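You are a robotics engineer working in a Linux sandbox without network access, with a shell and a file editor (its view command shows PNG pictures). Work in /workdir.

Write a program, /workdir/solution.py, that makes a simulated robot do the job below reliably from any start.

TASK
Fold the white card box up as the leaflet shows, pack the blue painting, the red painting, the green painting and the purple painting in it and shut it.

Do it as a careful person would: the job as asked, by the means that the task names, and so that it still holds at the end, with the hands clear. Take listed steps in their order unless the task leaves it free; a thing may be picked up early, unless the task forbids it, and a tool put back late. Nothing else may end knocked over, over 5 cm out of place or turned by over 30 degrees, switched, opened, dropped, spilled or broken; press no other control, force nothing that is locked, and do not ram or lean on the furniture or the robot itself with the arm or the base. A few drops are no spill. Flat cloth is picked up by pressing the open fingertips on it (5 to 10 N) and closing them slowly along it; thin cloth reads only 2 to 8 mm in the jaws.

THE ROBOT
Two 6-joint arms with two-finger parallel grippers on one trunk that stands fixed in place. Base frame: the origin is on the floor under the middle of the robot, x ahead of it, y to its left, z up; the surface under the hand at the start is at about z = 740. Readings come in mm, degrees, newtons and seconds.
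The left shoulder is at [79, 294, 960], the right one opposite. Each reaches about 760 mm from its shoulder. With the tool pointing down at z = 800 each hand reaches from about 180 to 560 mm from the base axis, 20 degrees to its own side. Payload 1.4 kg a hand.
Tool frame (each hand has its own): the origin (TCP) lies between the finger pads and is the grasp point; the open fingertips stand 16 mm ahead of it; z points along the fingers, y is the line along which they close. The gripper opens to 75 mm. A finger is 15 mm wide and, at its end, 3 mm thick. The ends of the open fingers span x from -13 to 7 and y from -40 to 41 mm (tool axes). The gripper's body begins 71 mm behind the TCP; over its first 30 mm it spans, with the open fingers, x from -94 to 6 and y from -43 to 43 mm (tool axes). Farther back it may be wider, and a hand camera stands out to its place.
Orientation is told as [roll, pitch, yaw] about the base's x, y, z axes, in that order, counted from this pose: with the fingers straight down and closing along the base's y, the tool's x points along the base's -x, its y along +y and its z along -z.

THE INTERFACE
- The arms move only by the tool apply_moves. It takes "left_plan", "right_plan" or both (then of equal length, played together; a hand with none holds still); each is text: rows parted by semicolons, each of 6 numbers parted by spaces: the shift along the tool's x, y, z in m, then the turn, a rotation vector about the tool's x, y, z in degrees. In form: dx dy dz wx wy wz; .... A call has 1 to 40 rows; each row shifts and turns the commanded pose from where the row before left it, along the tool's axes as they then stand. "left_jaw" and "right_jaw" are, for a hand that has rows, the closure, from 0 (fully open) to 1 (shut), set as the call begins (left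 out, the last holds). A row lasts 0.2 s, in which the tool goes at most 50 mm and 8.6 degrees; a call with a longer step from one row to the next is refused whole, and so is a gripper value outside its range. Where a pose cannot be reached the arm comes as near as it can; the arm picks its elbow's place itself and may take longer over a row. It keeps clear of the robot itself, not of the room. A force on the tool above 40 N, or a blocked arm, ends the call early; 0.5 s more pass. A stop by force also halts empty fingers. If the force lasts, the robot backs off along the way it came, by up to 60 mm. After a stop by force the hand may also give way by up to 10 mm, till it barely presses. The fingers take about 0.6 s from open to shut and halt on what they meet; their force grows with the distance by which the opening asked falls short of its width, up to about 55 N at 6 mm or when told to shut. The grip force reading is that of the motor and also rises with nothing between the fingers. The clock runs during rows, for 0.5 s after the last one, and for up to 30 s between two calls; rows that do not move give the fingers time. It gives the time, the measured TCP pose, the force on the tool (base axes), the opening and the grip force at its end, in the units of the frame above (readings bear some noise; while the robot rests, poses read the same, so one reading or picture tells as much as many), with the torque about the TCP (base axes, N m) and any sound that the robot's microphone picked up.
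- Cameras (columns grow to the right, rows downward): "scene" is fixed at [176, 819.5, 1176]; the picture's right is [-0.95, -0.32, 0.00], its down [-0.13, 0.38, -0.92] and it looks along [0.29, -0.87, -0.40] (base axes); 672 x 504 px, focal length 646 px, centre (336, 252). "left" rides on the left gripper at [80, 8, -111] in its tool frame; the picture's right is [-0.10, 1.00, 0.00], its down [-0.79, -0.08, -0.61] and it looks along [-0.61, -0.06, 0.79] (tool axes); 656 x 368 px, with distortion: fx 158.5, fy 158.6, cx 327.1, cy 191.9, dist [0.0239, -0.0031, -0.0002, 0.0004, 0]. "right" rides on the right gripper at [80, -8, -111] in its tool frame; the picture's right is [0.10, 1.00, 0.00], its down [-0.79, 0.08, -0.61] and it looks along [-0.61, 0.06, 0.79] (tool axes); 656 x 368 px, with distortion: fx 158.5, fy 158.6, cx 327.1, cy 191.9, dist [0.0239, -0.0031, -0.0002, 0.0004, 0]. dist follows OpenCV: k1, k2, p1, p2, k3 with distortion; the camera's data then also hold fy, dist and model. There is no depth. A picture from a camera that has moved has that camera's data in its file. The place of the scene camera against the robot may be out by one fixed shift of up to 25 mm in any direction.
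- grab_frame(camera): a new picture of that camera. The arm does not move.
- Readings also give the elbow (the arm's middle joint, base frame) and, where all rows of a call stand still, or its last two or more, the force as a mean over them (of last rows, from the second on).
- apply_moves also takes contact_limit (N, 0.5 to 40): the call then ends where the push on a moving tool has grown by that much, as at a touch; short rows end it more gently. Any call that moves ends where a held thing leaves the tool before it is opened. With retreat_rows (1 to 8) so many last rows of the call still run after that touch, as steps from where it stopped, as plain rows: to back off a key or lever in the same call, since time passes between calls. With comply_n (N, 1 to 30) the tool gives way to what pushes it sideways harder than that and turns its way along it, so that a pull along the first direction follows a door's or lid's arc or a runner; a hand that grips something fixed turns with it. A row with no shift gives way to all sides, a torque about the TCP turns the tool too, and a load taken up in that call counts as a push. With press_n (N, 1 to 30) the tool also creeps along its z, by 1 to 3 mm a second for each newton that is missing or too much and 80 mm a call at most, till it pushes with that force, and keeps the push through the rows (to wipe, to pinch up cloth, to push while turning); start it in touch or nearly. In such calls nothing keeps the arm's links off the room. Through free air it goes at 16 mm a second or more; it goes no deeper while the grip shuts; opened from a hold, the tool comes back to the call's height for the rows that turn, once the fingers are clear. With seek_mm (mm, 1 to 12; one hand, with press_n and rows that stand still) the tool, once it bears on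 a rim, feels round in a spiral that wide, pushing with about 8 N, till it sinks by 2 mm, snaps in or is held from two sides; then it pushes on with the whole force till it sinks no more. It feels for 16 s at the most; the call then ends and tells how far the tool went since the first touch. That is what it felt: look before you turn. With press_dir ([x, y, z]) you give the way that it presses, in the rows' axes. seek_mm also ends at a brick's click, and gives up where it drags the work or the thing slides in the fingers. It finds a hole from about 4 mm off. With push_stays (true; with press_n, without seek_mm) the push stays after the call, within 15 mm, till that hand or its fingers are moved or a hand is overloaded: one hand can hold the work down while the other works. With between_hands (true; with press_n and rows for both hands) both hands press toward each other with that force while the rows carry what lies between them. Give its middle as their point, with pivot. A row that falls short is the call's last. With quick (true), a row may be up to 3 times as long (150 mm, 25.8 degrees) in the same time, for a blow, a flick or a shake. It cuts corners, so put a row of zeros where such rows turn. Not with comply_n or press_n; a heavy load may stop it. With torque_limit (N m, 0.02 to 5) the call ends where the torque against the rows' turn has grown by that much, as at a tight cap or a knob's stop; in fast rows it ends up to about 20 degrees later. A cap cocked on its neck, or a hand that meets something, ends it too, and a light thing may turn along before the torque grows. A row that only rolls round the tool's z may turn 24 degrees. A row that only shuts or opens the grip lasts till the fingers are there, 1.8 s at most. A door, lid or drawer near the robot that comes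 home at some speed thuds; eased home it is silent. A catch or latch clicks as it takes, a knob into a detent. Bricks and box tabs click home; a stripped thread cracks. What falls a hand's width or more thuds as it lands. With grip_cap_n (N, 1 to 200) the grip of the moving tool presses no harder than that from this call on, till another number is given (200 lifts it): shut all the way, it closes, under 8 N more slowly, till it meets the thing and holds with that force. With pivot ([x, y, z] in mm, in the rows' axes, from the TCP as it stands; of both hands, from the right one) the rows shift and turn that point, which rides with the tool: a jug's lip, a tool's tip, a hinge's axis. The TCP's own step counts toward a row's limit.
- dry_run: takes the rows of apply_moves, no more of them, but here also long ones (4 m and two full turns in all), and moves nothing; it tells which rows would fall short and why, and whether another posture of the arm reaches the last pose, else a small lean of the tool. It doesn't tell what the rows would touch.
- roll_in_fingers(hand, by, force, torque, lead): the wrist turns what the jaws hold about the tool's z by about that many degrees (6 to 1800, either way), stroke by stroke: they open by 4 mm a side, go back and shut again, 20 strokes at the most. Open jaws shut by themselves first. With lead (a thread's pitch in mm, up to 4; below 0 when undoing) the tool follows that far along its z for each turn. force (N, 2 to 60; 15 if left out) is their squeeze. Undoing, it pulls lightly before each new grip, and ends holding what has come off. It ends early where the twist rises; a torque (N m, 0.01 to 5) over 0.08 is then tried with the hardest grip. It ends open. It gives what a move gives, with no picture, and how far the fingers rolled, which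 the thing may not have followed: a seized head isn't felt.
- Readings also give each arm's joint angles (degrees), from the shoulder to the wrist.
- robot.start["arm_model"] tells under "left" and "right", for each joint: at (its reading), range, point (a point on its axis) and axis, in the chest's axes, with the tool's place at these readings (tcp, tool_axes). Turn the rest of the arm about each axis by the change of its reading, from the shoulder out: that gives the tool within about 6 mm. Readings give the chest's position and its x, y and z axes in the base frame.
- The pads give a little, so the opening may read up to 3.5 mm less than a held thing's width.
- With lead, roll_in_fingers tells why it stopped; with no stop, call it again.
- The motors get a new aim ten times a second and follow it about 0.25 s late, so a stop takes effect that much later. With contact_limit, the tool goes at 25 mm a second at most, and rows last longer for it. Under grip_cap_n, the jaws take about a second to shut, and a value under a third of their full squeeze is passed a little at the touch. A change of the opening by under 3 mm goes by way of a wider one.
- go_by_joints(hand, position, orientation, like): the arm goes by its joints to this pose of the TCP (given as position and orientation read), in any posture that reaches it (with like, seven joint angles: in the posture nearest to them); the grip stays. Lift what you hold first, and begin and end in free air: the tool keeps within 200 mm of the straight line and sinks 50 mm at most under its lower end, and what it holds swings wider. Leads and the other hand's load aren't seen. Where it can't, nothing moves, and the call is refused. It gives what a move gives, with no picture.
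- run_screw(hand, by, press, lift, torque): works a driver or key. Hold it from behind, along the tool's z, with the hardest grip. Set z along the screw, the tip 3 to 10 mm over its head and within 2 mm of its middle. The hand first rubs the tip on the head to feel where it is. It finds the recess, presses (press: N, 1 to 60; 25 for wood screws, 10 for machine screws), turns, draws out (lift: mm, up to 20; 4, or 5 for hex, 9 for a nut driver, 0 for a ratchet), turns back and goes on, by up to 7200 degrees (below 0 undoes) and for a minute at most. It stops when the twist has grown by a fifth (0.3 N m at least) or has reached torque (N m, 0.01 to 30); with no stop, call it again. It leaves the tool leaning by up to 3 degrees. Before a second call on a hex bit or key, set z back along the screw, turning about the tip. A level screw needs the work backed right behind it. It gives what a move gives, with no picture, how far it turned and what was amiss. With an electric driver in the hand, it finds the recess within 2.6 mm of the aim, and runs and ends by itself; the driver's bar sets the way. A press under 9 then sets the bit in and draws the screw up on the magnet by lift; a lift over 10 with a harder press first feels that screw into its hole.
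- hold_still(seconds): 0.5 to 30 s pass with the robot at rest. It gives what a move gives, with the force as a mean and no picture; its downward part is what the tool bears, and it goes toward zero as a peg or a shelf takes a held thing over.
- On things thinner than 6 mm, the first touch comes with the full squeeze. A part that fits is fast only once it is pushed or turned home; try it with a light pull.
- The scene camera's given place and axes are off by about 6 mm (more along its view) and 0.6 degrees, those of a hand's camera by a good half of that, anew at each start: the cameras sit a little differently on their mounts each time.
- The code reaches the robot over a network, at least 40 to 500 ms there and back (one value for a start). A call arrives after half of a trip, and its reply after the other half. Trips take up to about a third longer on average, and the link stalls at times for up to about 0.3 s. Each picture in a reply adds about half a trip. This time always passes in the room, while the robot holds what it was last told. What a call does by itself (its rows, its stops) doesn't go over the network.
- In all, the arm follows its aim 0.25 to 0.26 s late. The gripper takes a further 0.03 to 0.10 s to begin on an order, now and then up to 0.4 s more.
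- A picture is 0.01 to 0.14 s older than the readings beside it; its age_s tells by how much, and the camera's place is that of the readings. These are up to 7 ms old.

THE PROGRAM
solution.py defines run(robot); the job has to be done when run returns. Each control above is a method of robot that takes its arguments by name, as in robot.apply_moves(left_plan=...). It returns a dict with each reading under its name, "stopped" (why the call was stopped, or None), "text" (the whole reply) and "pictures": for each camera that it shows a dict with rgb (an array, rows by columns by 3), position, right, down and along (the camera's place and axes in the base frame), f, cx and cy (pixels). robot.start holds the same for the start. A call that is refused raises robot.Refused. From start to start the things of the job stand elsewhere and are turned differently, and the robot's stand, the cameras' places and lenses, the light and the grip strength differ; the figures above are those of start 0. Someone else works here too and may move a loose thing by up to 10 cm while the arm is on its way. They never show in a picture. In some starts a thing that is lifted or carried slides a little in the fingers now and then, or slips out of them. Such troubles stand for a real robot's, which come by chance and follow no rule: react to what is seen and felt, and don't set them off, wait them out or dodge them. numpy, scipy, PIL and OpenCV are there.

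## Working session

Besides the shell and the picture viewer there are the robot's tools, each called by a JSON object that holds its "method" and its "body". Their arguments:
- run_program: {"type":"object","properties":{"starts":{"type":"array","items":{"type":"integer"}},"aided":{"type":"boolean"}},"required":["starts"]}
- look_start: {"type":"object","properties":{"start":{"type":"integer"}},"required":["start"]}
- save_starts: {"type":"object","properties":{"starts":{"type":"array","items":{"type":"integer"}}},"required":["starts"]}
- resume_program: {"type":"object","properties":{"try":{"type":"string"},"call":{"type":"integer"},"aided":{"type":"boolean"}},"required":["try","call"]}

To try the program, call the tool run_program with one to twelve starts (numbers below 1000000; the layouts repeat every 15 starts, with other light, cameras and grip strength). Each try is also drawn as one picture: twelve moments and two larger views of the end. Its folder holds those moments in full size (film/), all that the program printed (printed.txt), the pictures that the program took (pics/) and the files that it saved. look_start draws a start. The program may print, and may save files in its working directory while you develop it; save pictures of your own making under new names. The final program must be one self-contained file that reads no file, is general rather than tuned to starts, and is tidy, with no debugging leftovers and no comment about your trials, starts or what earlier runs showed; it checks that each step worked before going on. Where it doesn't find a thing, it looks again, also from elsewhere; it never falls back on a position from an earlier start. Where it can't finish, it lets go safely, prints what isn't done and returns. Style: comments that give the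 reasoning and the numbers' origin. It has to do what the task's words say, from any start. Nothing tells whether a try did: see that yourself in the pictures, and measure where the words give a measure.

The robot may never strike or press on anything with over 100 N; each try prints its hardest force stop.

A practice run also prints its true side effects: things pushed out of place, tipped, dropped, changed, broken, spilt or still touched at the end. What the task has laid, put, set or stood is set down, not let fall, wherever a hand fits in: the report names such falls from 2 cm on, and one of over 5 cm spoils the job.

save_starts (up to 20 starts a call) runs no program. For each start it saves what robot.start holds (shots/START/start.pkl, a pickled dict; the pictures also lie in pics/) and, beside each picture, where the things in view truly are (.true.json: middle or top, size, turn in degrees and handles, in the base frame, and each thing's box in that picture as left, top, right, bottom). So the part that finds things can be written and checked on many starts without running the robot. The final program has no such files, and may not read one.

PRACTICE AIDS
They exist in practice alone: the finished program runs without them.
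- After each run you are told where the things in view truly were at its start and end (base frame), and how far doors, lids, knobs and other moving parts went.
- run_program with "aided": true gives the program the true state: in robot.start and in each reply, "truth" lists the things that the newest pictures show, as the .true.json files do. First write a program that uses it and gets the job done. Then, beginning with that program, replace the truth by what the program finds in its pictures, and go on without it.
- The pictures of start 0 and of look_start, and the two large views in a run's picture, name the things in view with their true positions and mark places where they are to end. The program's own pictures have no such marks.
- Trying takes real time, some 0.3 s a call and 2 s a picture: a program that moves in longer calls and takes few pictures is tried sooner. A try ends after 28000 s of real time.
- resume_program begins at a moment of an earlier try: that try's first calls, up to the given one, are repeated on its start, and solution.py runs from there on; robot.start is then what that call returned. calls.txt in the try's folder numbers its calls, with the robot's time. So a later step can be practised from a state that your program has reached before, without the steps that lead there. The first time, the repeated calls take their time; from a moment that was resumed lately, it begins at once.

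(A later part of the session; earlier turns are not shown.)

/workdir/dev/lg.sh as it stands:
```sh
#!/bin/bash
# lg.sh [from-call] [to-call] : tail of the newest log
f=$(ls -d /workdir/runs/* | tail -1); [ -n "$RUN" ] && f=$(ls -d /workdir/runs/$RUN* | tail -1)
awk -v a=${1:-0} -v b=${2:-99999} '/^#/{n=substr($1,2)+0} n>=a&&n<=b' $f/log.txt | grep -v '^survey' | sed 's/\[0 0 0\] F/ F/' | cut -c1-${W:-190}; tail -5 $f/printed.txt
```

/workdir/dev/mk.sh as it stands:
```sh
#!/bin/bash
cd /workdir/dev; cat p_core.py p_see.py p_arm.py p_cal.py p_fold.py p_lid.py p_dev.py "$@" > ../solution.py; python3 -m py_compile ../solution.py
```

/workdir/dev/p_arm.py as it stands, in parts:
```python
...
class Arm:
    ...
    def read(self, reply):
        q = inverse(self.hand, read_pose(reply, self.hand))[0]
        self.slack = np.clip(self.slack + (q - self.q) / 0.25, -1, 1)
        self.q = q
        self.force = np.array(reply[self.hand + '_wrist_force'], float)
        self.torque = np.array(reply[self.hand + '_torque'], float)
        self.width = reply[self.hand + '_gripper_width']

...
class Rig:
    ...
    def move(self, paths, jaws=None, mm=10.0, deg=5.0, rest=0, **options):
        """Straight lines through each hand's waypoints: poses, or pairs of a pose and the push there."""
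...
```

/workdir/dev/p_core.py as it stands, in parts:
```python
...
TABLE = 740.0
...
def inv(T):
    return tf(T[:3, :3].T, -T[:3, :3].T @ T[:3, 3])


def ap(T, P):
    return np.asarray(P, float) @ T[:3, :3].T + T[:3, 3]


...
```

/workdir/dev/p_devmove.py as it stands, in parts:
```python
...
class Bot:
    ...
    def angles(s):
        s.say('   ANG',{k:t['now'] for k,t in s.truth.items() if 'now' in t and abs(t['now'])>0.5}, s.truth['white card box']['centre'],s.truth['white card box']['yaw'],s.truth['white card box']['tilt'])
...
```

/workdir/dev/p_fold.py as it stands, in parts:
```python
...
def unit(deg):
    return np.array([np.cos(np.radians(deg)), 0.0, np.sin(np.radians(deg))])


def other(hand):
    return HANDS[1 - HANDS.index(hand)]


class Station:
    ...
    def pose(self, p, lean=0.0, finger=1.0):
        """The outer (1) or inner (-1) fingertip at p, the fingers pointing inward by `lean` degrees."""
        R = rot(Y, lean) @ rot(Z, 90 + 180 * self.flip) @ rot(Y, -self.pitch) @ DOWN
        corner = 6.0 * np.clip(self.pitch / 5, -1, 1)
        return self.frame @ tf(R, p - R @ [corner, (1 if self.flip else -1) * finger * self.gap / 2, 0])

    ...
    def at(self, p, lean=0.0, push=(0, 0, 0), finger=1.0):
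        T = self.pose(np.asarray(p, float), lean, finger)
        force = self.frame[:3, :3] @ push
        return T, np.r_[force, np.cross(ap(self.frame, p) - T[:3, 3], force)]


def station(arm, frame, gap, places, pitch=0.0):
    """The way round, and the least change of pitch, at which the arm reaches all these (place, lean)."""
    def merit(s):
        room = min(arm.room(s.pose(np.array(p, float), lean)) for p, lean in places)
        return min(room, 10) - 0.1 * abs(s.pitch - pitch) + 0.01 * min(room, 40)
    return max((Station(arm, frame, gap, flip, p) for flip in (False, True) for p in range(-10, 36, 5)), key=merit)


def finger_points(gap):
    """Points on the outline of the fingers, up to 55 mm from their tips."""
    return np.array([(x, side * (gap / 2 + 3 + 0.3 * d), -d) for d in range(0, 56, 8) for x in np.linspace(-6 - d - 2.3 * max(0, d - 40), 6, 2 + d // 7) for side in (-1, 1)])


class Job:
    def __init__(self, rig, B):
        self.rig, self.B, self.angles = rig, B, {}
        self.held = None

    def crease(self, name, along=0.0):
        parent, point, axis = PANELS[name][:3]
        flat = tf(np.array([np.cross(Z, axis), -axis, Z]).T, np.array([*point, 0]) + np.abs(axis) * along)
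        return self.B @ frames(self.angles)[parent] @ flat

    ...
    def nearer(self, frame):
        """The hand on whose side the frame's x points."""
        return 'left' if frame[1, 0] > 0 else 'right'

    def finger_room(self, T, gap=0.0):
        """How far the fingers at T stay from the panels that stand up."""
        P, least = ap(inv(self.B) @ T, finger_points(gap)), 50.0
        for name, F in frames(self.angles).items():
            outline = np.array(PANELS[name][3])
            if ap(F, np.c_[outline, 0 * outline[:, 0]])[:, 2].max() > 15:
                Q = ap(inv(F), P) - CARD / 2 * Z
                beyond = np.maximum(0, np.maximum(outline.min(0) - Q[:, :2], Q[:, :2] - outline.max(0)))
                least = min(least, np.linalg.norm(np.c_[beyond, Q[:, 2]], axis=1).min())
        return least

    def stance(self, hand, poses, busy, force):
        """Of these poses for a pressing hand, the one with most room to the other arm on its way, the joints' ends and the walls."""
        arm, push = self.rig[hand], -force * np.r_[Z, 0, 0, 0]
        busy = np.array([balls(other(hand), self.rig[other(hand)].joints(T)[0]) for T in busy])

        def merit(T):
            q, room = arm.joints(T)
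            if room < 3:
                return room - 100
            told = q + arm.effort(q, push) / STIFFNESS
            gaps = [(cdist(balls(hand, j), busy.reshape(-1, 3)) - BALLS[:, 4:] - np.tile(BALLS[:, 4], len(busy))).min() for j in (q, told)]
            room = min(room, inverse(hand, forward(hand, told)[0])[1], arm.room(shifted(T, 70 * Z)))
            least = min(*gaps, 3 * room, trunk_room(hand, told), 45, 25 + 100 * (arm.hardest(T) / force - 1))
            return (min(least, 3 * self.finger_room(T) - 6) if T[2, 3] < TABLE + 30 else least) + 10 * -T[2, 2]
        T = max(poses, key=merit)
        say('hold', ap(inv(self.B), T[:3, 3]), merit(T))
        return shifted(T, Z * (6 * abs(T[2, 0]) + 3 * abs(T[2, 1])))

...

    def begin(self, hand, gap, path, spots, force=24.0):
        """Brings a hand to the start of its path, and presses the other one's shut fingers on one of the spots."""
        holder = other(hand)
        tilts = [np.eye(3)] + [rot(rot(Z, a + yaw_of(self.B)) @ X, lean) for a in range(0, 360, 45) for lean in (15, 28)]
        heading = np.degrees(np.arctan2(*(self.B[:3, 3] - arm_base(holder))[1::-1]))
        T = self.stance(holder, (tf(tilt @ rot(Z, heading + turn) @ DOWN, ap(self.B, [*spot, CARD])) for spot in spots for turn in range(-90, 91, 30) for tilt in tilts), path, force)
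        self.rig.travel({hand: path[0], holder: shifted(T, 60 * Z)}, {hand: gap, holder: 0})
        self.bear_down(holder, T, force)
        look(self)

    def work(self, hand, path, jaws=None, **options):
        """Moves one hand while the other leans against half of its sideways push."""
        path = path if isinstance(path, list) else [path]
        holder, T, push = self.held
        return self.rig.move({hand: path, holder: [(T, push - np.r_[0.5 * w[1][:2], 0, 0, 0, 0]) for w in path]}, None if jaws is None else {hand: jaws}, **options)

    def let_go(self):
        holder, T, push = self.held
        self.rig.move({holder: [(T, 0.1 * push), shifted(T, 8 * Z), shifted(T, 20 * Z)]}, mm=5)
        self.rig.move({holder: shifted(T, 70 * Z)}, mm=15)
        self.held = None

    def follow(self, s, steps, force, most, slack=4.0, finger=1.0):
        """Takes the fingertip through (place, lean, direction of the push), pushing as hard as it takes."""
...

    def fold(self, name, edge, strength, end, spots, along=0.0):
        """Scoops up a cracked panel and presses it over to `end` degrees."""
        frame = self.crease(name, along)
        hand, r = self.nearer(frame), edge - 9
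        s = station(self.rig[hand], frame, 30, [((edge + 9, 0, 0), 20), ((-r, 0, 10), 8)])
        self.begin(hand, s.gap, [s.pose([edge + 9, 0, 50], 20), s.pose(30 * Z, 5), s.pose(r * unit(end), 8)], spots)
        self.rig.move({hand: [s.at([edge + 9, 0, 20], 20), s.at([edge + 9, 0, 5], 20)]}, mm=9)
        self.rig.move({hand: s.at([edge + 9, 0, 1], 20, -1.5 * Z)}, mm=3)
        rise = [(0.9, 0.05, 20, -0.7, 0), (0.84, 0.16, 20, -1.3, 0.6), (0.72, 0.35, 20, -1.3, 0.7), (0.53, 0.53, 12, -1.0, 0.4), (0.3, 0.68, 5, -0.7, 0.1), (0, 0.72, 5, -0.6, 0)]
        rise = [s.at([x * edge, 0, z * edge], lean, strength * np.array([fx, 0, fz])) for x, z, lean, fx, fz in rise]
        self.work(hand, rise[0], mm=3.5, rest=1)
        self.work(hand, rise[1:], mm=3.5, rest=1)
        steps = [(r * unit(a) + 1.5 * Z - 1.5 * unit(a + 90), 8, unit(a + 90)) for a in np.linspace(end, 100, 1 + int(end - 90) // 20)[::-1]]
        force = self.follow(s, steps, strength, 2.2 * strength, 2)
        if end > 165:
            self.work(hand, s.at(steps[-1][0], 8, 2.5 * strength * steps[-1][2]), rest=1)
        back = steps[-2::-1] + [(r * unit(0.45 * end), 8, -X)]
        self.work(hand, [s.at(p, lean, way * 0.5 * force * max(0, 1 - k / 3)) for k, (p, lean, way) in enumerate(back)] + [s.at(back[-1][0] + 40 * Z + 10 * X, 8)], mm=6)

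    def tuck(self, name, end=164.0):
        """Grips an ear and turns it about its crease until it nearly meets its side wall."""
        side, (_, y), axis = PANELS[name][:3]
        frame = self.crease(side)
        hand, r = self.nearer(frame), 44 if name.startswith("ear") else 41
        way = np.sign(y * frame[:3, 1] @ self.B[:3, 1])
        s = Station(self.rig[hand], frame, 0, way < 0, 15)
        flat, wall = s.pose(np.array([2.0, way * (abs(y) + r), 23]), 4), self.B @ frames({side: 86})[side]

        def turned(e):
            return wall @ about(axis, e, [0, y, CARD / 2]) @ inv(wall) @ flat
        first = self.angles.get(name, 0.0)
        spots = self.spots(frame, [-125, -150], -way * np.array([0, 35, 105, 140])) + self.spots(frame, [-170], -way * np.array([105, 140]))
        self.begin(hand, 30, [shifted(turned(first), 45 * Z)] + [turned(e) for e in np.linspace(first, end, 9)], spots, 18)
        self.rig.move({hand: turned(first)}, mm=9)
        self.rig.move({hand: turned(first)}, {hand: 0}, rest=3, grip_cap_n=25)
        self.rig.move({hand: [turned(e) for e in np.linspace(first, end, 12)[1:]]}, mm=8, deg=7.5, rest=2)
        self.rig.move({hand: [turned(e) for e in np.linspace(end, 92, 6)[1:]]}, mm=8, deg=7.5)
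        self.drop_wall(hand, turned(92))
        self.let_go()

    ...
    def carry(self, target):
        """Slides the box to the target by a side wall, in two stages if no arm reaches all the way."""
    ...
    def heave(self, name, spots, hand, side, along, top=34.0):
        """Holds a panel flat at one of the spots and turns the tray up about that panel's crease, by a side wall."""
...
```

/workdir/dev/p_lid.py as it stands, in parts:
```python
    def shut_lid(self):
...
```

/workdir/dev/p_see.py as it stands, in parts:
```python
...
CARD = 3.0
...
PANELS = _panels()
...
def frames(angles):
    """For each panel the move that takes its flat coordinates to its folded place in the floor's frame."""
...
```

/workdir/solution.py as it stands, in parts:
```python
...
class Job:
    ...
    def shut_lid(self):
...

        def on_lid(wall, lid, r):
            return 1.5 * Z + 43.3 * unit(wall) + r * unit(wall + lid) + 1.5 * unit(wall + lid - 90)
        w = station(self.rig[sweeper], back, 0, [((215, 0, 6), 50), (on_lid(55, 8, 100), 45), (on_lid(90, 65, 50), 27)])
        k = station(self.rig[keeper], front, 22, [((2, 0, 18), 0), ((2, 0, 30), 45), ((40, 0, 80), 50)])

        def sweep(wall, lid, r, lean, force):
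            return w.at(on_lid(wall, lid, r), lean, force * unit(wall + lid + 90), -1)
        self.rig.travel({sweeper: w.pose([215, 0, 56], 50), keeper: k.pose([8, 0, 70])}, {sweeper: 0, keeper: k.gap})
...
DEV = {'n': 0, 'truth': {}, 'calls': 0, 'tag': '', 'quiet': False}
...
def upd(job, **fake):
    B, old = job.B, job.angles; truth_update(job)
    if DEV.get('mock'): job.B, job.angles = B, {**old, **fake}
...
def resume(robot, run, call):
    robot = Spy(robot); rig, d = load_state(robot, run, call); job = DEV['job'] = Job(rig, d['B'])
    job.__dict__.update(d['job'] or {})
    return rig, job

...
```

```bash
cd /workdir/dev
python3 - <<'E'
s=open('p_fold.py').read()
a=s.index("    def fold(self, name"); b=s.index("    def tuck(self")
s=s[:a]+'''    def fold(self, name, edge, strength, end, spots, along=0.0, lean=8.0):
        """Scoops up a cracked panel and presses it over to `end` degrees."""
        frame = self.crease(name, along)
        hand, r = self.nearer(frame), edge - 10
        s = station(self.rig[hand], frame, 30, [((edge + 9, 0, 0), 20), (r * unit(end), lean)])
        self.begin(hand, s.gap, [s.pose([edge + 9, 0, 50], 20), s.pose(26 * Z, lean), s.pose(r * unit(end), lean)], spots)
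        self.rig.move({hand: [s.at([edge + 9, 0, 20], 20), s.at([edge + 9, 0, 5], 20)]}, mm=9)
        self.rig.move({hand: s.at([edge + 9, 0, 1], 20, -1.5 * Z)}, mm=3)
        rise = [(0.9, 0.05, -0.7, 0), (0.84, 0.16, -1.3, 0.6), (0.72, 0.33, -1.3, 0.6), (0.53, 0.48, -1.0, 0.3), (0.3, 0.6, -0.8, 0.1), (0.05, 0.66, -0.7, 0)]
        rise = [s.at([x * edge, 0, z * edge], np.interp(x, [0.3, 0.72], [lean, 20]), strength * np.array([fx, 0, fz])) for x, z, fx, fz in rise]
        self.work(hand, rise[0], mm=3.5, rest=1)
        if DEV.get('slow'):
            for p in rise[1:]: self.work(hand, p, mm=3.5, rest=1)
        else:
            self.work(hand, rise[1:], mm=3.5, rest=1)
        steps = [(r * unit(a) + 1.5 * Z - 1.5 * unit(a + 90), lean, unit(a + 90)) for a in np.linspace(end, 100, 1 + int(end - 90) // 20)[::-1]]
        force = self.follow(s, steps, strength, 2.2 * strength, 2)
        if end > 165:
            self.work(hand, s.at(steps[-1][0], lean, 2.5 * strength * steps[-1][2]), rest=1)
        back = steps[-2::-1] + [(r * unit(0.45 * end), lean, -X)]
        self.work(hand, [s.at(p, lean, way * 0.5 * force * max(0, 1 - k / 3)) for k, (p, lean, way) in enumerate(back)] + [s.at(back[-1][0] + 40 * Z + 10 * X, lean)], mm=6)

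'''+s[b:]
open('p_fold.py','w').write(s)
E
cat > e27.py <<'E'

def run(robot):
    rig,job=resume(robot,44,388); upd(job); DEV['slow']=True
    DEV['tag']='heave'; job.heave('flap',[(x,263) for x in (-30,0,30)],'right','sideL',20,50); upd(job,flap=18)
    DEV['tag']='flap'; job.fold('flap',35.7,7,102,[(0,160)],0,22); job.let_go(); upd(job,flap=52)
    DEV['brief']=True
    DEV['tag']='carry'; job.carry(pose(420,-120,0)); upd(job)
    DEV['brief']=False
    DEV['tag']='sweep'; w,k=job.shut_lid()
E
./mk.sh e27.py; python3 mock.py; grep -E "CLOSE|REACH|hold|force" /tmp/mock/log.txt | head -20
A="dict(sideR=89,sideL=89,front=89,top=89,inner=90,earR=90,earL=90,heelR=85,heelL=85,wingR=88,wingL=88)"
python3 opt.py "job.fold('flap',35.7,7,102,[(0,165)],0,22)" 360,481,40 "(-250,-99,50)" "(-20,21,20)" "$A"
```

```text
98 lines
heave          hands  44 table  18 trunk  85 joints   9 reach  60
flap           hands  19 table  16 trunk  66 joints  20 reach  63
carry          hands  45 table  87 trunk  87 joints  29 reach  63
sweep          hands  33 table  21 trunk  95 joints  29 reach  46
lean           hands  17 table  61 trunk 153 joints  40 reach  36
down           hands  21 table  63 trunk 146 joints  29 reach  37
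hold [30. 263. 3.] 53.83
force 24.0
hold [0. 160. 3.] 30.32
force 24.0
17 (400, -100, 20) [18. 22. 46. 46. 60.] [24.]
17 (480, -100, 20) [ 19.  22. 111.  34.  31.] [23.]
17 (440, -100, 20) [17. 22. 71. 43. 47.] [24.]
17 (440, -250, 0) [ 17.  22. 156.  41.  35.] [24.]
17 (480, -250, 0) [ 18.  22. 129.  30.  13.] [24.]
```

{"method": "resume_program", "body": {"try": "044_start13", "call": 388, "aided": true}}

```text
start 13: the program ran to its end; ended at 916 s after 54 calls; force stops 0; side effects: art box lid is still touched; art box flap is still touched; picture: runs/046_start13/film.png
truly, at the start (base frame, mm): white card box middle [405.0, -11.0, 741.0], turned -105.0 degrees; blue painting middle [413.0, 195.0, 748.0], turned -118.0 degrees; white card box inside top [407.0, -11.0, 743.0], turned -105.0 degrees; red painting middle [397.0, -276.0, 748.0], turned 41.0 degrees; green painting middle [638.0, 208.0, 748.0], turned 61.0 degrees; purple painting middle [588.0, -276.0, 748.0], turned 140.0 degrees; white card box left front ear middle [345.0, 122.0, 741.0], turned to -0.0 degrees (shut 90.0, open 0.0); white card box wall top middle [294.0, 19.0, 741.0], turned to -0.0 degrees (shut 90.0, open 0.0); white card box inner wall middle [270.0, 25.0, 741.0], turned to 0.0 degrees (shut 90.0, open 0.0); white card box front wall middle [318.0, 12.0, 741.0], turned to -0.0 degrees (shut 90.0, open 0.0); white card box left side middle [435.0, 98.0, 741.0], turned to 0.0 degrees (shut 90.0, open 0.0); white card box right front ear middle [287.0, -96.0, 741.0], turned to -0.0 degrees (shut 90.0, open 0.0); white card box right side middle [376.0, -120.0, 741.0], turned to 0.0 degrees (shut 90.0, open 0.0); white card box left back ear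 middle [522.0, 75.0, 741.0], turned to 0.0 degrees (shut 90.0, open 0.0); white card box right back ear middle [463.0, -143.0, 741.0], turned to 0.0 degrees (shut 90.0, open 0.0); white card box back wall middle [493.0, -34.0, 741.0], turned to -0.0 degrees (shut 90.0, open 0.0)
truly, at the end (base frame, mm): white card box middle [416.0, -63.0, 741.0], turned 0.0 degrees; blue painting middle [332.0, 406.0, 748.0], turned 179.0 degrees; red painting middle [327.0, -411.0, 748.0], turned -1.0 degrees; green painting middle [444.0, 405.0, 748.0], turned 179.0 degrees; purple painting middle [434.0, -412.0, 748.0], turned 179.0 degrees; white card box lid flap middle [416.0, -93.0, 797.0], turned to 49.8 degrees (shut 90.0, open 0.0); white card box wall top middle [416.0, -129.0, 785.0], turned to 87.6 degrees (shut 90.0, open 0.0); white card box front wall middle [416.0, -132.0, 763.0], turned to 89.3 degrees (shut 90.0, open 0.0); white card box lid middle [416.0, -18.0, 785.0], turned to 128.9 degrees (shut 90.0, open 0.0); white card box left side middle [324.0, -62.0, 763.0], turned to 88.8 degrees (shut 90.0, open 0.0); white card box right side middle [508.0, -63.0, 763.0], turned to 88.9 degrees (shut 90.0, open 0.0); white card box left lid wing middle [334.0, -25.0, 772.0], turned to 108.8 degrees (shut 90.0, open 0.0); white card box right lid wing middle [497.0, -25.0, 772.0], turned to 109.5 degrees (shut 90.0, open 0.0); white card box left back ear middle [327.0, -21.0, 763.0], turned to 172.0 degrees (shut 90.0, open 0.0); white card box back wall middle [416.0, 25.0, 753.0], turned to 32.4 degrees (shut 90.0, open 0.0); card box leaflet middle [804.0, -26.0, 873.0], turned -90.0 degrees
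truly, parts that move: white card box left front ear turns from 90 (shut) to 0 (open) degrees: -0 at the start, -0 to -0 on the way, -0 at the end; white card box wall top turns from 90 (shut) to 0 (open) degrees: -0 at the start, -0 to 89.1 on the way, 87.6 at the end; white card box inner wall turns from 90 (shut) to 0 (open) degrees: 0 at the start, 0 to 90 on the way, 90 at the end; white card box front wall turns from 90 (shut) to 0 (open) degrees: -0 at the start, -0 to 90.5 on the way, 89.3 at the end; white card box left side turns from 90 (shut) to 0 (open) degrees: 0 at the start, 0 to 89 on the way, 88.8 at the end; white card box right front ear turns from 90 (shut) to 0 (open) degrees: -0 at the start, -0 to -0 on the way, -0 at the end; white card box right side turns from 90 (shut) to 0 (open) degrees: 0 at the start, 0 to 91.9 on the way, 88.9 at the end; white card box left back ear turns from 90 (shut) to 0 (open) degrees: 0 at the start, 0 to 172 on the way, 172 at the end
```

```bash
cd /workdir; dev/lg.sh 390 | cut -c1-170
```

```text
#390 heave r[-95 25 70] e[-1 -1 -2] F[0 1 0] w36 l[30 267 64] e[-2 3 -2] F[0 0 0] w0 
force 24.0
#391 heave l[30 264 10] e[0 1 0] F[0 0 1] w0 
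#392 heave l[30 263 5] e[0 1 -1] F[0 -1 24] w0 
#393 look scene 
#394 heave r[-96 25 20] e[-2 -1 -1] F[0 0 1] w36 
#395 heave r[-94 26 19] e[0 0 -2] F[1 1 0] w3 box(423 -183 742 y17 t0)
#396 heave r[-95 113 178] e[-1 -4 0] F[1 -3 0] w3 lid=4.4 flap=38.8 box(399 -103 927 y17 t51)
#397 heave r[-95 39 75] e[-1 -1 -1] F[2 0 0] w3 lid=-0.3 flap=15.3 box(420 -175 805 y17 t15)
#398 heave l[31 264 24] e[2 1 -1] F[1 0 -1] w0 box(421 -174 808 y17 t15)
#399 heave l[31 265 76] e[1 2 0] F[0 0 -1] w0 
#400 heave r[-98 25 20] e[-4 -1 -2] F[1 0 -1] w3 box(420 -185 744 y17 t1)
#401 heave r[-98 25 20] e[-4 -1 -2] F[0 0 1] w30 box(420 -185 742 y17 t0)
#402 heave r[-96 4 69] e[1 -1 3] F[-1 0 -1] w30 
#403 look scene 
hold [0. 160. 3.] 30.79
#404 flap l[3 270 55] e[2 -1 0] F[0 0 1] w30 r[-1 157 66] e[-1 -1 0] F[0 1 0] w0 
force 24.0
#405 flap r[-1 160 15] e[0 0 6] F[-3 -1 4] w0 box(422 -184 741 y17 t0)
#406 flap r[-1 152 3] e[-1 -8 -3] F[-4 0 30] w0 sideR=91.9 heelR=86.7 box(426 -183 742 y17 t0)
#407 look scene 
#408 flap l[0 271 9] e F[1 1 1] w30 
#409 flap l[0 273 6] e[0 2 0] F[-1 1 5] w30 
#410 flap l[3 257 8] e[4 -2 2] F[-1 6 2] w30 flap=18.1
#411 flap l[4 234 26] e[4 -23 16] F[-1 5 -5] w31 flap=77.6
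#412 flap l[11 214 39] e[12 -37 22] F[0 3 -1] w30 flap=115.7
#413 flap l[16 196 55] e[15 -49 32] F[1 0 0] w30 flap=55.3
#414 flap l[12 199 50] e[12 -38 23] F[-1 2 1] w30 
#415 flap l[10 196 47] e[11 -32 18] F[0 1 1] w30 
#416 flap l[11 182 54] e[11 -40 22] F[-1 1 0] w30 
#417 flap l[0 253 63] e[1 0 0] F[0 0 -2] w30 flap=45.0
#418 flap r[-2 158 27] e[-1 -1 1] F[-1 0 -1] w0 heelR=85.6
#419 flap r[0 159 78] e[0 -1 2] F[1 -1 -1] w0 
#420 look scene 
#423 carry r[-96 -2 16] e[-2 -2 -3] F[-1 0 1] w2 box(423 -184 745 y17 t2)
#424 carry r[-84 87 17] e[-6 -1 -2] F[-1 -1 0] w2 box(413 -125 745 y-1 t2)
#425 carry r[-83 87 17] e[-5 -1 -2] F[-1 -1 0] w30 box(413 -125 742 y-1 t0)
#428 sweep l[1 287 57] e[0 1 1] F[0 1 0] w0 r[-2 -66 70] e[-1 -2 -1] F[-1 1 1] w22 
#429 sweep l[0 285 6] e[0 1 -2] F[1 2 -1] w0 r[-1 -67 18] e[-1 -1 0] F[1 0 1] w22 
#430 sweep r[-3 -67 16] e[-3 -1 -2] F[-1 0 0] w9 
#431 sweep l[-3 247 6] e[-2 -2 -1] F[0 1 0] w0 flap=49.6
#432 sweep l[0 212 84] e[0 0 4] F[-2 2 0] w0 front=90.5 lid=25.3 box(414 -128 742 y-1 t1)
#433 sweep l[0 110 137] e[0 -5 5] F[-3 1 0] w0 back=10.2 lid=78.8
#434 sweep l[-1 43 122] e[-1 -14 13] F[-1 2 2] w0 heelL=137.8 back=13.4 wingL=105.9 lid=107.0 wingR=108.9
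#435 sweep l[0 32 114] e[0 -18 14] F[-1 2 2] w0 heelL=147.2 back=11.9 wingL=108.0 lid=114.2 wingR=111.0
#436 look scene 
#437 lean r[-3 -57 42] e[-2 4 0] F[-1 0 1] w22 top=87.6 front=89.3 heelL=151.6 back=12.9 lid=115.9 box(415 -119 741 y-1 t0)
#438 lean l[0 22 97] e[0 -17 7] F[-2 1 2] w0 heelL=160.9 back=9.6 wingL=107.0 lid=127.1 wingR=109.7
#439 lean l[0 12 89] e[0 -18 10] F[-2 1 3] w0 heelL=164.2 back=14.4 lid=128.7
#440 down l[-1 21 82] e[1 -29 20] F[0 -3 5] w55 r[-1 -109 83] e[-1 -2 0] F[-1 1 0] w22 sideR=89.0 heelL=172.0 back=31.8 wingL=107.9 box(416 -63 741 y0 t0)
#441 down l[-1 21 81] e[-1 -26 27] F[-2 -1 7] w55 r[0 -107 86] e[0 -2 2] F[2 0 1] w0 
#442 look scene 
```

```bash
cd /workdir/dev
python3 - <<'E'
s=open('p_fold.py').read()
a=s.index("def finger_points(gap):"); b=s.index("class Job:")
s=s[:a]+'''def hand_points(gap):
    """Points on the outline of the fingers, the gripper's body and its camera."""
    fingers = [(x, side * (gap / 2 + 3 + 0.3 * d), -d) for d in range(0, 56, 8) for x in np.linspace(-6 - d - 2.3 * max(0, d - 40), 6, 2 + d // 7) for side in (-1, 1)]
    body = [(x, y, z) for x in range(-94, 7, 20) for y in (-43, 0, 43) for z in (-87, -117, -150)]
    camera = [(x, y, z) for x in (70, 105) for y in (-20, 20) for z in (-100, -135)]
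    return np.array(fingers + body + camera, float)


'''+s[b:]
a=s.index("    def finger_room(self"); b=s.index("    def stance(self")
s=s[:a]+'''    def hand_room(self, T, gap=0.0, coming={}):
        """How far the hand at T stays from the panels that stand up, now and at the `coming` angles."""
        P, least = ap(inv(self.B) @ T, hand_points(gap)), 50.0
        for name, F in list(frames(self.angles).items()) + list(frames({**self.angles, **coming}).items()) * bool(coming):
            outline = np.array(PANELS[name][3])
            if ap(F, np.c_[outline, 0 * outline[:, 0]])[:, 2].max() > 15:
                Q = ap(inv(F), P) - CARD / 2 * Z
                beyond = np.maximum(0, np.maximum(outline.min(0) - Q[:, :2], Q[:, :2] - outline.max(0)))
                least = min(least, np.linalg.norm(np.c_[beyond, Q[:, 2]], axis=1).min())
        return least

'''+s[b:]
s=s.replace("def stance(self, hand, poses, busy, force):","def stance(self, hand, poses, busy, force, coming):")
s=s.replace("return (min(least, 3 * self.finger_room(T) - 6) if T[2, 3] < TABLE + 30 else least) + 10 * -T[2, 2]","return min(least, 3 * self.hand_room(T, 0, coming) - 6) + 10 * -T[2, 2]")
s=s.replace("def begin(self, hand, gap, path, spots, force=24.0):","def begin(self, hand, gap, path, spots, force=24.0, coming={}):")
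s=s.replace("for tilt in tilts), path, force)","for tilt in tilts), path, force, coming)")
open('p_fold.py','w').write(s)
E
cat > p_lid.py <<'E'

    def raise_back(self, end=80.0):
        """Lifts the lid, slides the shut fingers down behind it and scoops up the back wall."""
        frame = self.crease('back')
        hand = self.nearer(frame)
        s = station(self.rig[hand], frame, 0, [((215, 0, 6), 52), (on_lid(10, 50, 100), 52), ((40, 0, 8), 52), (on_lid(end, 40, -8), 40)])

        def sweep(wall, lid, r, lean, force, way=None):
            return s.at(on_lid(wall, lid, r), lean, force * unit(wall + lid * (r > 0) + 90 if way is None else way), -1)
        self.begin(hand, 0, [s.pose([215, 0, 56], 52), sweep(10, 50, 100, 52, 0)[0], sweep(end, 40, -8, 40, 0)[0]], [(0, -10), (0, 0)], coming={'back': end, 'lid': 40})
        self.rig.move({hand: s.pose([215, 0, 8], 52)}, mm=8)
        self.work(hand, s.at([180, 0, 7], 52, -1.5 * X), mm=5)
        for part in (((2, 12, 128, 52, 1), (6, 30, 118, 52, 1.2), (9, 45, 100, 52, 1.4)), ((10, 50, 70, 52, 1.8), (10, 52, 40, 52, 2.8)), ((11, 52, 18, 52, 4),), ((13, 52, 3, 52, 5),)):
            self.work(hand, [sweep(*p) for p in part], mm=7, rest=1)
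        for p in ((22, 50, -2, 52, 6, 135), (38, 50, -5, 50, 6.5), (55, 50, -7, 46, 7), (end, 50, -8, 40, 7.5)):
            self.work(hand, sweep(*p), mm=4, rest=1)
        self.work(hand, [sweep(60, 0, -8, 45, 3), sweep(40, 0, -8, 50, 0), s.at([90, 0, 25], 52), s.at([140, 0, 70], 52)], mm=7)
        self.let_go()
E
cat >> p_see.py <<'E'
E
python3 - <<'E'
s=open('/workdir/dev/p_fold.py').read()
s=s.replace('''def other(hand):''','''def on_lid(wall, lid, r):
    """A point on the outside of the lid, r beyond its crease (r < 0: on the back wall), in the frame of the back wall's crease."""
    slope = wall + lid * (r > 0)
    return CARD / 2 * (Z + unit(slope - 90)) + 43.3 * unit(wall) + r * unit(slope)


def other(hand):''',1)
open('/workdir/dev/p_fold.py','w').write(s)
E
cat > e27.py <<'E'

def run(robot):
    rig,job=resume(robot,46,403); upd(job)
    DEV['tag']='flap'; job.fold('flap',35.7,4.6,102,[(0,160)],0,22); job.let_go(); upd(job,flap=52)
    DEV['tag']='back'; job.raise_back(); upd(job)
E
./mk.sh e27.py; python3 mock.py; grep -E "CLOSE|REACH|hold|force" /tmp/mock/log.txt | head -20
```

```text
64 lines
flap           hands  21 table  16 trunk  65 joints  21 reach  64
back           hands  31 table  21 trunk  45 joints  23 reach  47
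hold [0. 160. 3.] 30.76
force 24.0
hold [0. -10. 3.] 44.74
force 24.0
```

```bash
cd /workdir/dev; cat > /tmp/q.py <<'E'
import os,pickle,numpy as np
os.chdir('/tmp/mock'); G={'__name__':'s'}; exec(open('/workdir/solution.py').read(),G); globals().update(G)
d=pickle.load(open('/workdir/runs/046_start13/snap_407.pkl','rb'))
T=inv(d['B'])@d['tips']['right']; print(T.round(2))
P=ap(T,hand_points(0)); H=hand_points(0)
for k in np.argsort(np.linalg.norm(P-[91,60,44],axis=1))[:5]: print(H[k],P[k])
for k in np.argsort(P[:,2]+1000*(H[:,2]>-60))[:3]: print(H[k],P[k])
import cv2; cv2.imwrite('/tmp/a.png',cv2.resize(d['pic']['rgb'][100:420,100:560,::-1],None,fx=2,fy=2,interpolation=cv2.INTER_CUBIC))
E
python3 /tmp/q.py
```

```text
[[ -0.5   0.8   0.   -1.1]
 [  0.8   0.5   0.4 152.2]
 [  0.3   0.2  -0.9   3. ]
 [  0.    0.    0.    1. ]]
[-94.  43. -87.] [85.  65.2 60.4]
[-74.  43. -87.] [74.2 80.7 67.2]
[ -94.   43. -117.] [84.7 53.  87.8]
[-94.   0. -87.] [48.8 44.2 50.7]
[-72.4  17.4 -48. ] [52.1 85.3 26.3]
[-94. -43. -87.] [12.5 23.2 40.9]
[-74. -43. -87.] [ 1.8 38.6 47.7]
[-94.   0. -87.] [48.8 44.2 50.7]
```

View /tmp/a.png

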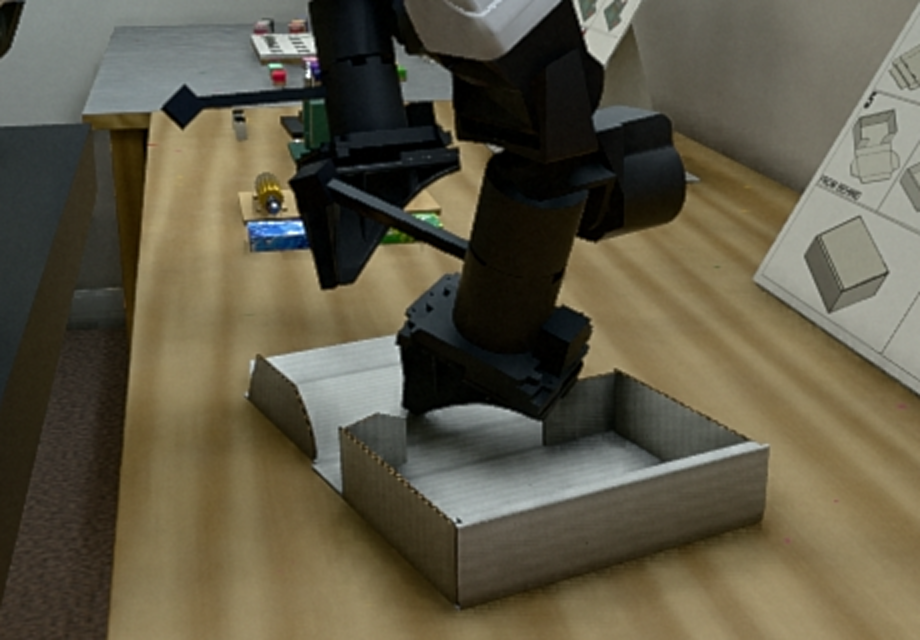

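```bash
cd /workdir/dev; python3 - <<'E'
s=open('p_fold.py').read()
s=s.replace("for d in range(0, 56, 8) for x in np.linspace(-6 - d - 2.3 * max(0, d - 40), 6, 2 + d // 7) for side in (-1, 1)]","for d in (0, 8, 16, 24, 32, 40, 45, 50, 55, 70) for x in np.linspace(max(-95, -6 - d - 2.3 * max(0, d - 40)), 6, 2 + d // 7) for side in (-1, 1)]")
open('p_fold.py','w').write(s)
E
./mk.sh e27.py; python3 mock.py; grep -E "CLOSE|REACH|hold|force" /tmp/mock/log.txt | head -20
```

```text
65 lines
flap           hands  12 table  30 trunk  57 joints  21 reach  65
back           hands  17 table  21 trunk  45 joints  25 reach  50
hold [0. 160. 3.] 20.47
force 23.62
 CLOSE hands 12 body-table 30 trunk 58 flap
hold [0. -10. 3.] 21.05
force 24.0
```

```bash
cd /workdir/dev; sed -i 's/\[(0,160)\]/[(x,160) for x in (-30,0,30)]/' e27.py; ./mk.sh e27.py; python3 mock.py; grep -E "CLOSE|REACH|hold|force" /tmp/mock/log.txt | head -20
```

```text
64 lines
flap           hands  23 table  52 trunk  16 joints  21 reach  65
back           hands  17 table  21 trunk  45 joints  25 reach  50
hold [-30. 160. 3.] 24.83
force 24.0
hold [0. -10. 3.] 21.05
force 24.0
```

{"method": "resume_program", "body": {"try": "046_start13", "call": 403, "aided": true}}

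```text
start 13: the program ran to its end; ended at 904 s after 34 calls; force stops 0; side effects: art box lid is still touched; picture: runs/047_start13/film.png
truly, at the start (base frame, mm): white card box middle [405.0, -11.0, 741.0], turned -105.0 degrees; blue painting middle [413.0, 195.0, 748.0], turned -118.0 degrees; white card box inside top [407.0, -11.0, 743.0], turned -105.0 degrees; red painting middle [397.0, -276.0, 748.0], turned 41.0 degrees; green painting middle [638.0, 208.0, 748.0], turned 61.0 degrees; purple painting middle [588.0, -276.0, 748.0], turned 140.0 degrees; white card box left front ear middle [345.0, 122.0, 741.0], turned to -0.0 degrees (shut 90.0, open 0.0); white card box wall top middle [294.0, 19.0, 741.0], turned to -0.0 degrees (shut 90.0, open 0.0); white card box inner wall middle [270.0, 25.0, 741.0], turned to 0.0 degrees (shut 90.0, open 0.0); white card box front wall middle [318.0, 12.0, 741.0], turned to -0.0 degrees (shut 90.0, open 0.0); white card box left side middle [435.0, 98.0, 741.0], turned to 0.0 degrees (shut 90.0, open 0.0); white card box right front ear middle [287.0, -96.0, 741.0], turned to -0.0 degrees (shut 90.0, open 0.0); white card box right side middle [376.0, -120.0, 741.0], turned to 0.0 degrees (shut 90.0, open 0.0); white card box left back ear middle [522.0, 75.0, 741.0], turned to 0.0 degrees (shut 90.0, open 0.0); white card box right back ear middle [463.0, -143.0, 741.0], turned to 0.0 degrees (shut 90.0, open 0.0); white card box back wall middle [493.0, -34.0, 741.0], turned to -0.0 degrees (shut 90.0, open 0.0)
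truly, at the end (base frame, mm): white card box middle [421.0, -187.0, 742.0], turned 17.0 degrees; blue painting middle [332.0, 406.0, 748.0], turned 179.0 degrees; white card box inside top [420.0, -185.0, 743.0], turned 17.0 degrees; red painting middle [327.0, -411.0, 748.0], turned -1.0 degrees; green painting middle [444.0, 405.0, 748.0], turned 179.0 degrees; purple painting middle [434.0, -412.0, 748.0], turned 179.0 degrees; white card box lid flap middle [360.0, 17.0, 835.0], turned to 60.1 degrees (shut 90.0, open 0.0); white card box wall top middle [440.0, -250.0, 785.0], turned to 88.9 degrees (shut 90.0, open 0.0); white card box lid middle [374.0, -30.0, 780.0], turned to 35.5 degrees (shut 90.0, open 0.0); white card box inner wall middle [439.0, -246.0, 764.0], turned to 90.1 degrees (shut 90.0, open 0.0); white card box front wall middle [441.0, -253.0, 763.0], turned to 89.3 degrees (shut 90.0, open 0.0); white card box left front ear middle [378.0, -269.0, 763.0], turned to 89.5 degrees (shut 90.0, open 0.0); white card box left lid wing middle [294.0, -62.0, 795.0], turned to 96.4 degrees (shut 90.0, open 0.0); white card box right lid wing middle [458.0, -13.0, 795.0], turned to 96.1 degrees (shut 90.0, open 0.0); white card box left side middle [333.0, -213.0, 763.0], turned to 89.0 degrees (shut 90.0, open 0.0); white card box right side middle [509.0, -160.0, 763.0], turned to 89.0 degrees (shut 90.0, open 0.0)
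truly, parts that move: white card box left front ear turns from 90 (shut) to 0 (open) degrees: -0 at the start, -0 to 89.5 on the way, 89.5 at the end; white card box wall top turns from 90 (shut) to 0 (open) degrees: -0 at the start, -0 to 89 on the way, 88.9 at the end; white card box inner wall turns from 90 (shut) to 0 (open) degrees: 0 at the start, 0 to 90.1 on the way, 90.1 at the end; white card box front wall turns from 90 (shut) to 0 (open) degrees: -0 at the start, -0 to 89.3 on the way, 89.3 at the end; white card box left side turns from 90 (shut) to 0 (open) degrees: 0 at the start, 0 to 89 on the way, 89 at the end; white card box right front ear turns from 90 (shut) to 0 (open) degrees: -0 at the start, -0 to -0 on the way, -0 at the end; white card box right side turns from 90 (shut) to 0 (open) degrees: 0 at the start, 0 to 89 on the way, 89 at the end; white card box left back ear turns from 90 (shut) to 0 (open) degrees: 0 at the start, 0 to 70.7 on the way, 70.7 at the end
```

```bash
cd /workdir; dev/lg.sh 405 | cut -c1-170
```

```text
#405 flap l[1 271 55] e[0 0 -1] F[-1 1 1] w30 r[26 157 62] e[-5 -1 -4] F[-1 0 0] w0 
force 24.0
#406 flap r[28 161 7] e[-2 1 0] F[-1 -1 1] w0 
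#407 flap r[30 161 5] e[0 1 1] F[-3 0 26] w0 
#408 look scene 
#409 flap l[0 271 9] e[0 0 -1] F[0 0 0] w30 
#410 flap l[-1 272 6] e[-1 2 0] F[0 3 6] w30 
#411 flap l[2 257 7] e[2 -1 1] F[-1 6 2] w30 
#412 flap l[1 243 23] e[1 15 -6] F[0 7 1] w30 flap=56.7
#413 flap l[1 234 25] e[1 12 -7] F[-1 7 1] w30 flap=71.5
#414 flap l[1 226 27] e[1 4 -5] F[-2 6 -1] w30 flap=95.4
#415 flap l[3 211 35] e[3 -12 3] F[-1 5 0] w30 flap=123.3
#416 flap l[-1 254 62] e[0 1 -2] F[1 1 -2] w30 flap=60.6
#417 flap r[27 159 23] e[-2 0 0] F[0 0 0] w0 
#418 flap r[28 160 76] e[-2 0 2] F[0 0 -1] w0 
#419 look scene 
hold [0. -10. 3.] 23.12
#420 back l[1 285 55] e[1 1 -1] F[1 0 1] w0 r[0 -12 65] e[0 -2 -1] F[0 -1 1] w0 
force 24.0
#421 back r[-2 -12 8] e[-2 -2 0] F[0 0 0] w0 
#422 back r[-1 -12 6] e[-1 -2 1] F[-1 1 27] w0 
#423 look scene 
#424 back l[0 285 8] e[0 1 0] F[-1 1 1] w0 
#425 back l[3 248 9] e[2 -2 2] F[0 1 1] w0 flap=61.9
#426 back l[0 170 91] e[0 -2 2] F[0 3 0] w0 lid=46.8 flap=60.5
#427 back l[2 130 47] e[2 -2 4] F[0 4 0] w0 back=10.2 lid=59.0
#428 back l[2 122 27] e[2 1 2] F[-1 6 0] w0 lid=57.9
#429 back l[2 118 13] e[2 4 0] F[0 6 0] w0 lid=51.6
#430 back l[2 118 13] e[2 10 -2] F[0 12 -2] w0 
#431 back l[1 118 13] e[2 18 -11] F[1 12 -3] w0 heelL=70.0 back=11.5 lid=53.9
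#432 back l[1 118 13] e[1 27 -17] F[1 15 -2] w0 lid=59.7
#433 back l[0 117 13] e[0 40 -23] F[-1 18 2] w0 lid=70.5
#434 back l[0 209 68] e[1 0 -1] F[1 -1 -3] w0 lid=35.4
#435 back r[-1 -12 27] e[-1 -2 1] F[1 0 -2] w0 box(421 -187 742 y17 t0)
#436 back r[-1 -12 78] e[-1 -2 2] F[1 0 -1] w0 
#437 look scene 
```

```bash
cd /workdir/dev
cat > p_lid.py <<'E'

    def raise_back(self, end=80.0):
        """Lifts the lid, drives the shut fingers along the bench under the back wall's top and pushes it up."""
        frame = self.crease('back')
        hand = self.nearer(frame)
        s = station(self.rig[hand], frame, 0, [((215, 0, 6), 52), (on_lid(10, 40, 100), 52), ((40, 0, 3), 50), (behind(end), 40)])
        self.begin(hand, 0, [s.pose([215, 0, 56], 52), s.pose(on_lid(10, 40, 100), 52), s.pose(behind(end), 40)], [(0, -10), (0, 0)], coming={'back': end, 'lid': 35})
        self.rig.move({hand: s.pose([215, 0, 8], 52)}, mm=8)
        self.work(hand, s.at([180, 0, 7], 52, -1.5 * X), mm=5)
        self.work(hand, [s.at(on_lid(wall, lid, r), 52, force * unit(wall + lid + 90)) for wall, lid, r, force in ((2, 12, 128, 1), (6, 30, 118, 1.2), (9, 40, 100, 1.4), (9, 42, 60, 1.5))], mm=7)
        self.work(hand, [s.at([70, 0, 12], 50, unit(150)), s.at([60, 0, 2], 50, -X - Z)], mm=6, rest=1)
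        self.work(hand, s.at([44, 0, 2], 50, -4 * X - 2 * Z), mm=3, rest=1)
        self.work(hand, s.at([39, 0, 2], 50, -7 * X), mm=3, rest=1)
        steps = [(behind(a), np.interp(a, [35, 80], [50, 40]), unit(max(140, a + 90))) for a in (18, 28, 40, 54, 68, end)]
        force = self.follow(s, steps, 7.5, 15)
        self.work(hand, [s.at(behind(60), 45, 0.4 * force * unit(150)), s.at(behind(40), 50), s.at([90, 0, 20], 52), s.at([170, 0, 45], 52), s.at([200, 0, 90], 45)], mm=7)
        self.let_go()
E
python3 - <<'E'
s=open('/workdir/dev/p_fold.py').read()
s=s.replace('''def other(hand):''','''def behind(wall):
    """Where shut fingertips touch the back wall's outside, just under its top."""
    return CARD / 2 * Z + 39 * unit(wall) + np.interp(wall, [40, 80], [6, 4]) * unit(wall - 90)


def other(hand):''',1)
s=s.replace("force = self.follow(s, steps, strength, 2.2 * strength, 2)","force = self.follow(s, steps, strength, 2.2 * strength, 3 if end > 120 else 5)")
open('/workdir/dev/p_fold.py','w').write(s)
E
cat > e27.py <<'E'

def run(robot):
    rig,job=resume(robot,46,403); upd(job); DEV['brief']=True
    DEV['tag']='flap'; job.fold('flap',35.7,5,98,[(x,160) for x in (-30,0,30)],0,22); job.let_go(); upd(job,flap=52)
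    DEV['brief']=False
    DEV['tag']='back'; job.raise_back(); upd(job)
E
./mk.sh e27.py; python3 mock.py; grep -E "CLOSE|REACH|hold|force" /tmp/mock/log.txt | head -20
```

```text
55 lines
flap           hands  24 table  52 trunk  16 joints  21 reach  65
back           hands  20 table  21 trunk  45 joints  32 reach  68
hold [-30. 160. 3.] 25.79
force 24.0
hold [0. -10. 3.] 31.87
force 24.0
```

{"method": "resume_program", "body": {"try": "046_start13", "call": 403, "aided": true}}

```text
start 13: the program crashed; ended at 880 s after 22 calls; force stops 1, the hardest at 40 N; side effects: art box is still touched; art box flap is still touched; picture: runs/048_start13/film.png
truly, at the start (base frame, mm): white card box middle [405.0, -11.0, 741.0], turned -105.0 degrees; blue painting middle [413.0, 195.0, 748.0], turned -118.0 degrees; white card box inside top [407.0, -11.0, 743.0], turned -105.0 degrees; red painting middle [397.0, -276.0, 748.0], turned 41.0 degrees; green painting middle [638.0, 208.0, 748.0], turned 61.0 degrees; purple painting middle [588.0, -276.0, 748.0], turned 140.0 degrees; white card box left front ear middle [345.0, 122.0, 741.0], turned to -0.0 degrees (shut 90.0, open 0.0); white card box wall top middle [294.0, 19.0, 741.0], turned to -0.0 degrees (shut 90.0, open 0.0); white card box inner wall middle [270.0, 25.0, 741.0], turned to 0.0 degrees (shut 90.0, open 0.0); white card box front wall middle [318.0, 12.0, 741.0], turned to -0.0 degrees (shut 90.0, open 0.0); white card box left side middle [435.0, 98.0, 741.0], turned to 0.0 degrees (shut 90.0, open 0.0); white card box right front ear middle [287.0, -96.0, 741.0], turned to -0.0 degrees (shut 90.0, open 0.0); white card box right side middle [376.0,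 -120.0, 741.0], turned to 0.0 degrees (shut 90.0, open 0.0); white card box left back ear middle [522.0, 75.0, 741.0], turned to 0.0 degrees (shut 90.0, open 0.0); white card box right back ear middle [463.0, -143.0, 741.0], turned to 0.0 degrees (shut 90.0, open 0.0); white card box back wall middle [493.0, -34.0, 741.0], turned to -0.0 degrees (shut 90.0, open 0.0)
truly, at the end (base frame, mm): white card box middle [419.0, -189.0, 741.0], turned 18.0 degrees; blue painting middle [332.0, 406.0, 748.0], turned 179.0 degrees; white card box inside top [418.0, -187.0, 743.0], turned 18.0 degrees; red painting middle [327.0, -411.0, 748.0], turned -1.0 degrees; green painting middle [444.0, 405.0, 748.0], turned 179.0 degrees; purple painting middle [434.0, -412.0, 748.0], turned 179.0 degrees; white card box lid flap middle [350.0, 29.0, 825.0], turned to 47.2 degrees (shut 90.0, open 0.0); white card box inner wall middle [438.0, -248.0, 764.0], turned to 90.1 degrees (shut 90.0, open 0.0); white card box front wall middle [440.0, -255.0, 763.0], turned to 89.3 degrees (shut 90.0, open 0.0); white card box wall top middle [439.0, -252.0, 785.0], turned to 89.0 degrees (shut 90.0, open 0.0); white card box left front ear middle [377.0, -271.0, 763.0], turned to 89.5 degrees (shut 90.0, open 0.0); white card box lid middle [368.0, -28.0, 778.0], turned to 21.0 degrees (shut 90.0, open 0.0); white card box left side middle [331.0, -216.0, 763.0], turned to 89.0 degrees (shut 90.0, open 0.0); white card box right front ear middle [501.0, -232.0, 763.0], turned to 89.5 degrees (shut 90.0, open 0.0); white card box right side middle [507.0, -161.0, 763.0], turned to 89.0 degrees (shut 90.0, open 0.0); white card box back wall middle [392.0, -102.0, 744.0], turned to 7.6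 degrees (shut 90.0, open 0.0)
truly, parts that move: white card box left front ear turns from 90 (shut) to 0 (open) degrees: -0 at the start, -0 to 89.5 on the way, 89.5 at the end; white card box wall top turns from 90 (shut) to 0 (open) degrees: -0 at the start, -0 to 89 on the way, 89 at the end; white card box inner wall turns from 90 (shut) to 0 (open) degrees: 0 at the start, 0 to 90.1 on the way, 90.1 at the end; white card box front wall turns from 90 (shut) to 0 (open) degrees: -0 at the start, -0 to 89.3 on the way, 89.3 at the end; white card box left side turns from 90 (shut) to 0 (open) degrees: 0 at the start, 0 to 89 on the way, 89 at the end; white card box right front ear turns from 90 (shut) to 0 (open) degrees: -0 at the start, -0 to 89.5 on the way, 89.5 at the end; white card box right side turns from 90 (shut) to 0 (open) degrees: 0 at the start, 0 to 89 on the way, 89 at the end; white card box left back ear turns from 90 (shut) to 0 (open) degrees: 0 at the start, 0 to 68.7 on the way, 68.7 at the end
Traceback (most recent call last):
  File "solution.py", line 1254, in run
    DEV['tag']='back'; job.raise_back(); upd(job)
                       ~~~~~~~~~~~~~~^^
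  File "solution.py", line 1143, in raise_back
    self.work(hand, [s.at(on_lid(wall, lid, r), 52, force * unit(wall + lid + 90)) for wall, lid, r, force in ((2, 12, 128, 1), (6, 30, 118, 1.2), (9, 40, 100, 1.4), (9, 42, 60, 1.5))], mm=7)
    ~~~~~~~~~^^^^^^^^^^^^^^^^^^^^^^^^^^^^^^^^^^^^^^^^^^^^^^^^^^^^^^^^^^^^^^^^^^^^^^^^^^^^^^^^^^^^^^^^^^^^^^^^^^^^^^^^^^^^^^^^^^^^^^^^^^^^^^^^^^^^^^^^^^^^^^^^^^^^^^^^^^^^^^^^^^^^^^^^^^^^^^^^^^
  File "solution.py", line 896, in work
    return self.rig.move({hand: path, holder: [(T, push - np.r_[0.5 * w[1][:2], 0, 0, 0, 0]) for w in path]}, None if jaws is None else {hand: jaws}, **options)
           ~~~~~~~~~~~~~^^^^^^^^^^^^^^^^^^^^^^^^^^^^^^^^^^^^^^^^^^^^^^^^^^^^^^^^^^^^^^^^^^^^^^^^^^^^^^^^^^^^^^^^^^^^^^^^^^^^^^^^^^^^^^^^^^^^^^^^^^^^^^^^^^^^^^^^
  File "solution.py", line 606, in move
    self.play({h: plan + plan[-1:] * rest for h, plan in plans.items()}, jaws, **options)
    ~~~~~~~~~^^^^^^^^^^^^^^^^^^^^^^^^^^^^^^^^^^^^^^^^^^^^^^^^^^^^^^^^^^^^^^^^^^^^^^^^^^^^
  File "solution.py", line 1229, in play
    return _play(self, plans, jaws, **o)
  File "solution.py", line 585, in play
    raise Stopped(reply['stopped'] or 'a place is out of reach')
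<run_path>.Stopped: stopped in row 16 (right hand): the force on the tool passed its limit at 40 N (the readings are from after the stop); the commanded pose is now the measured one
```

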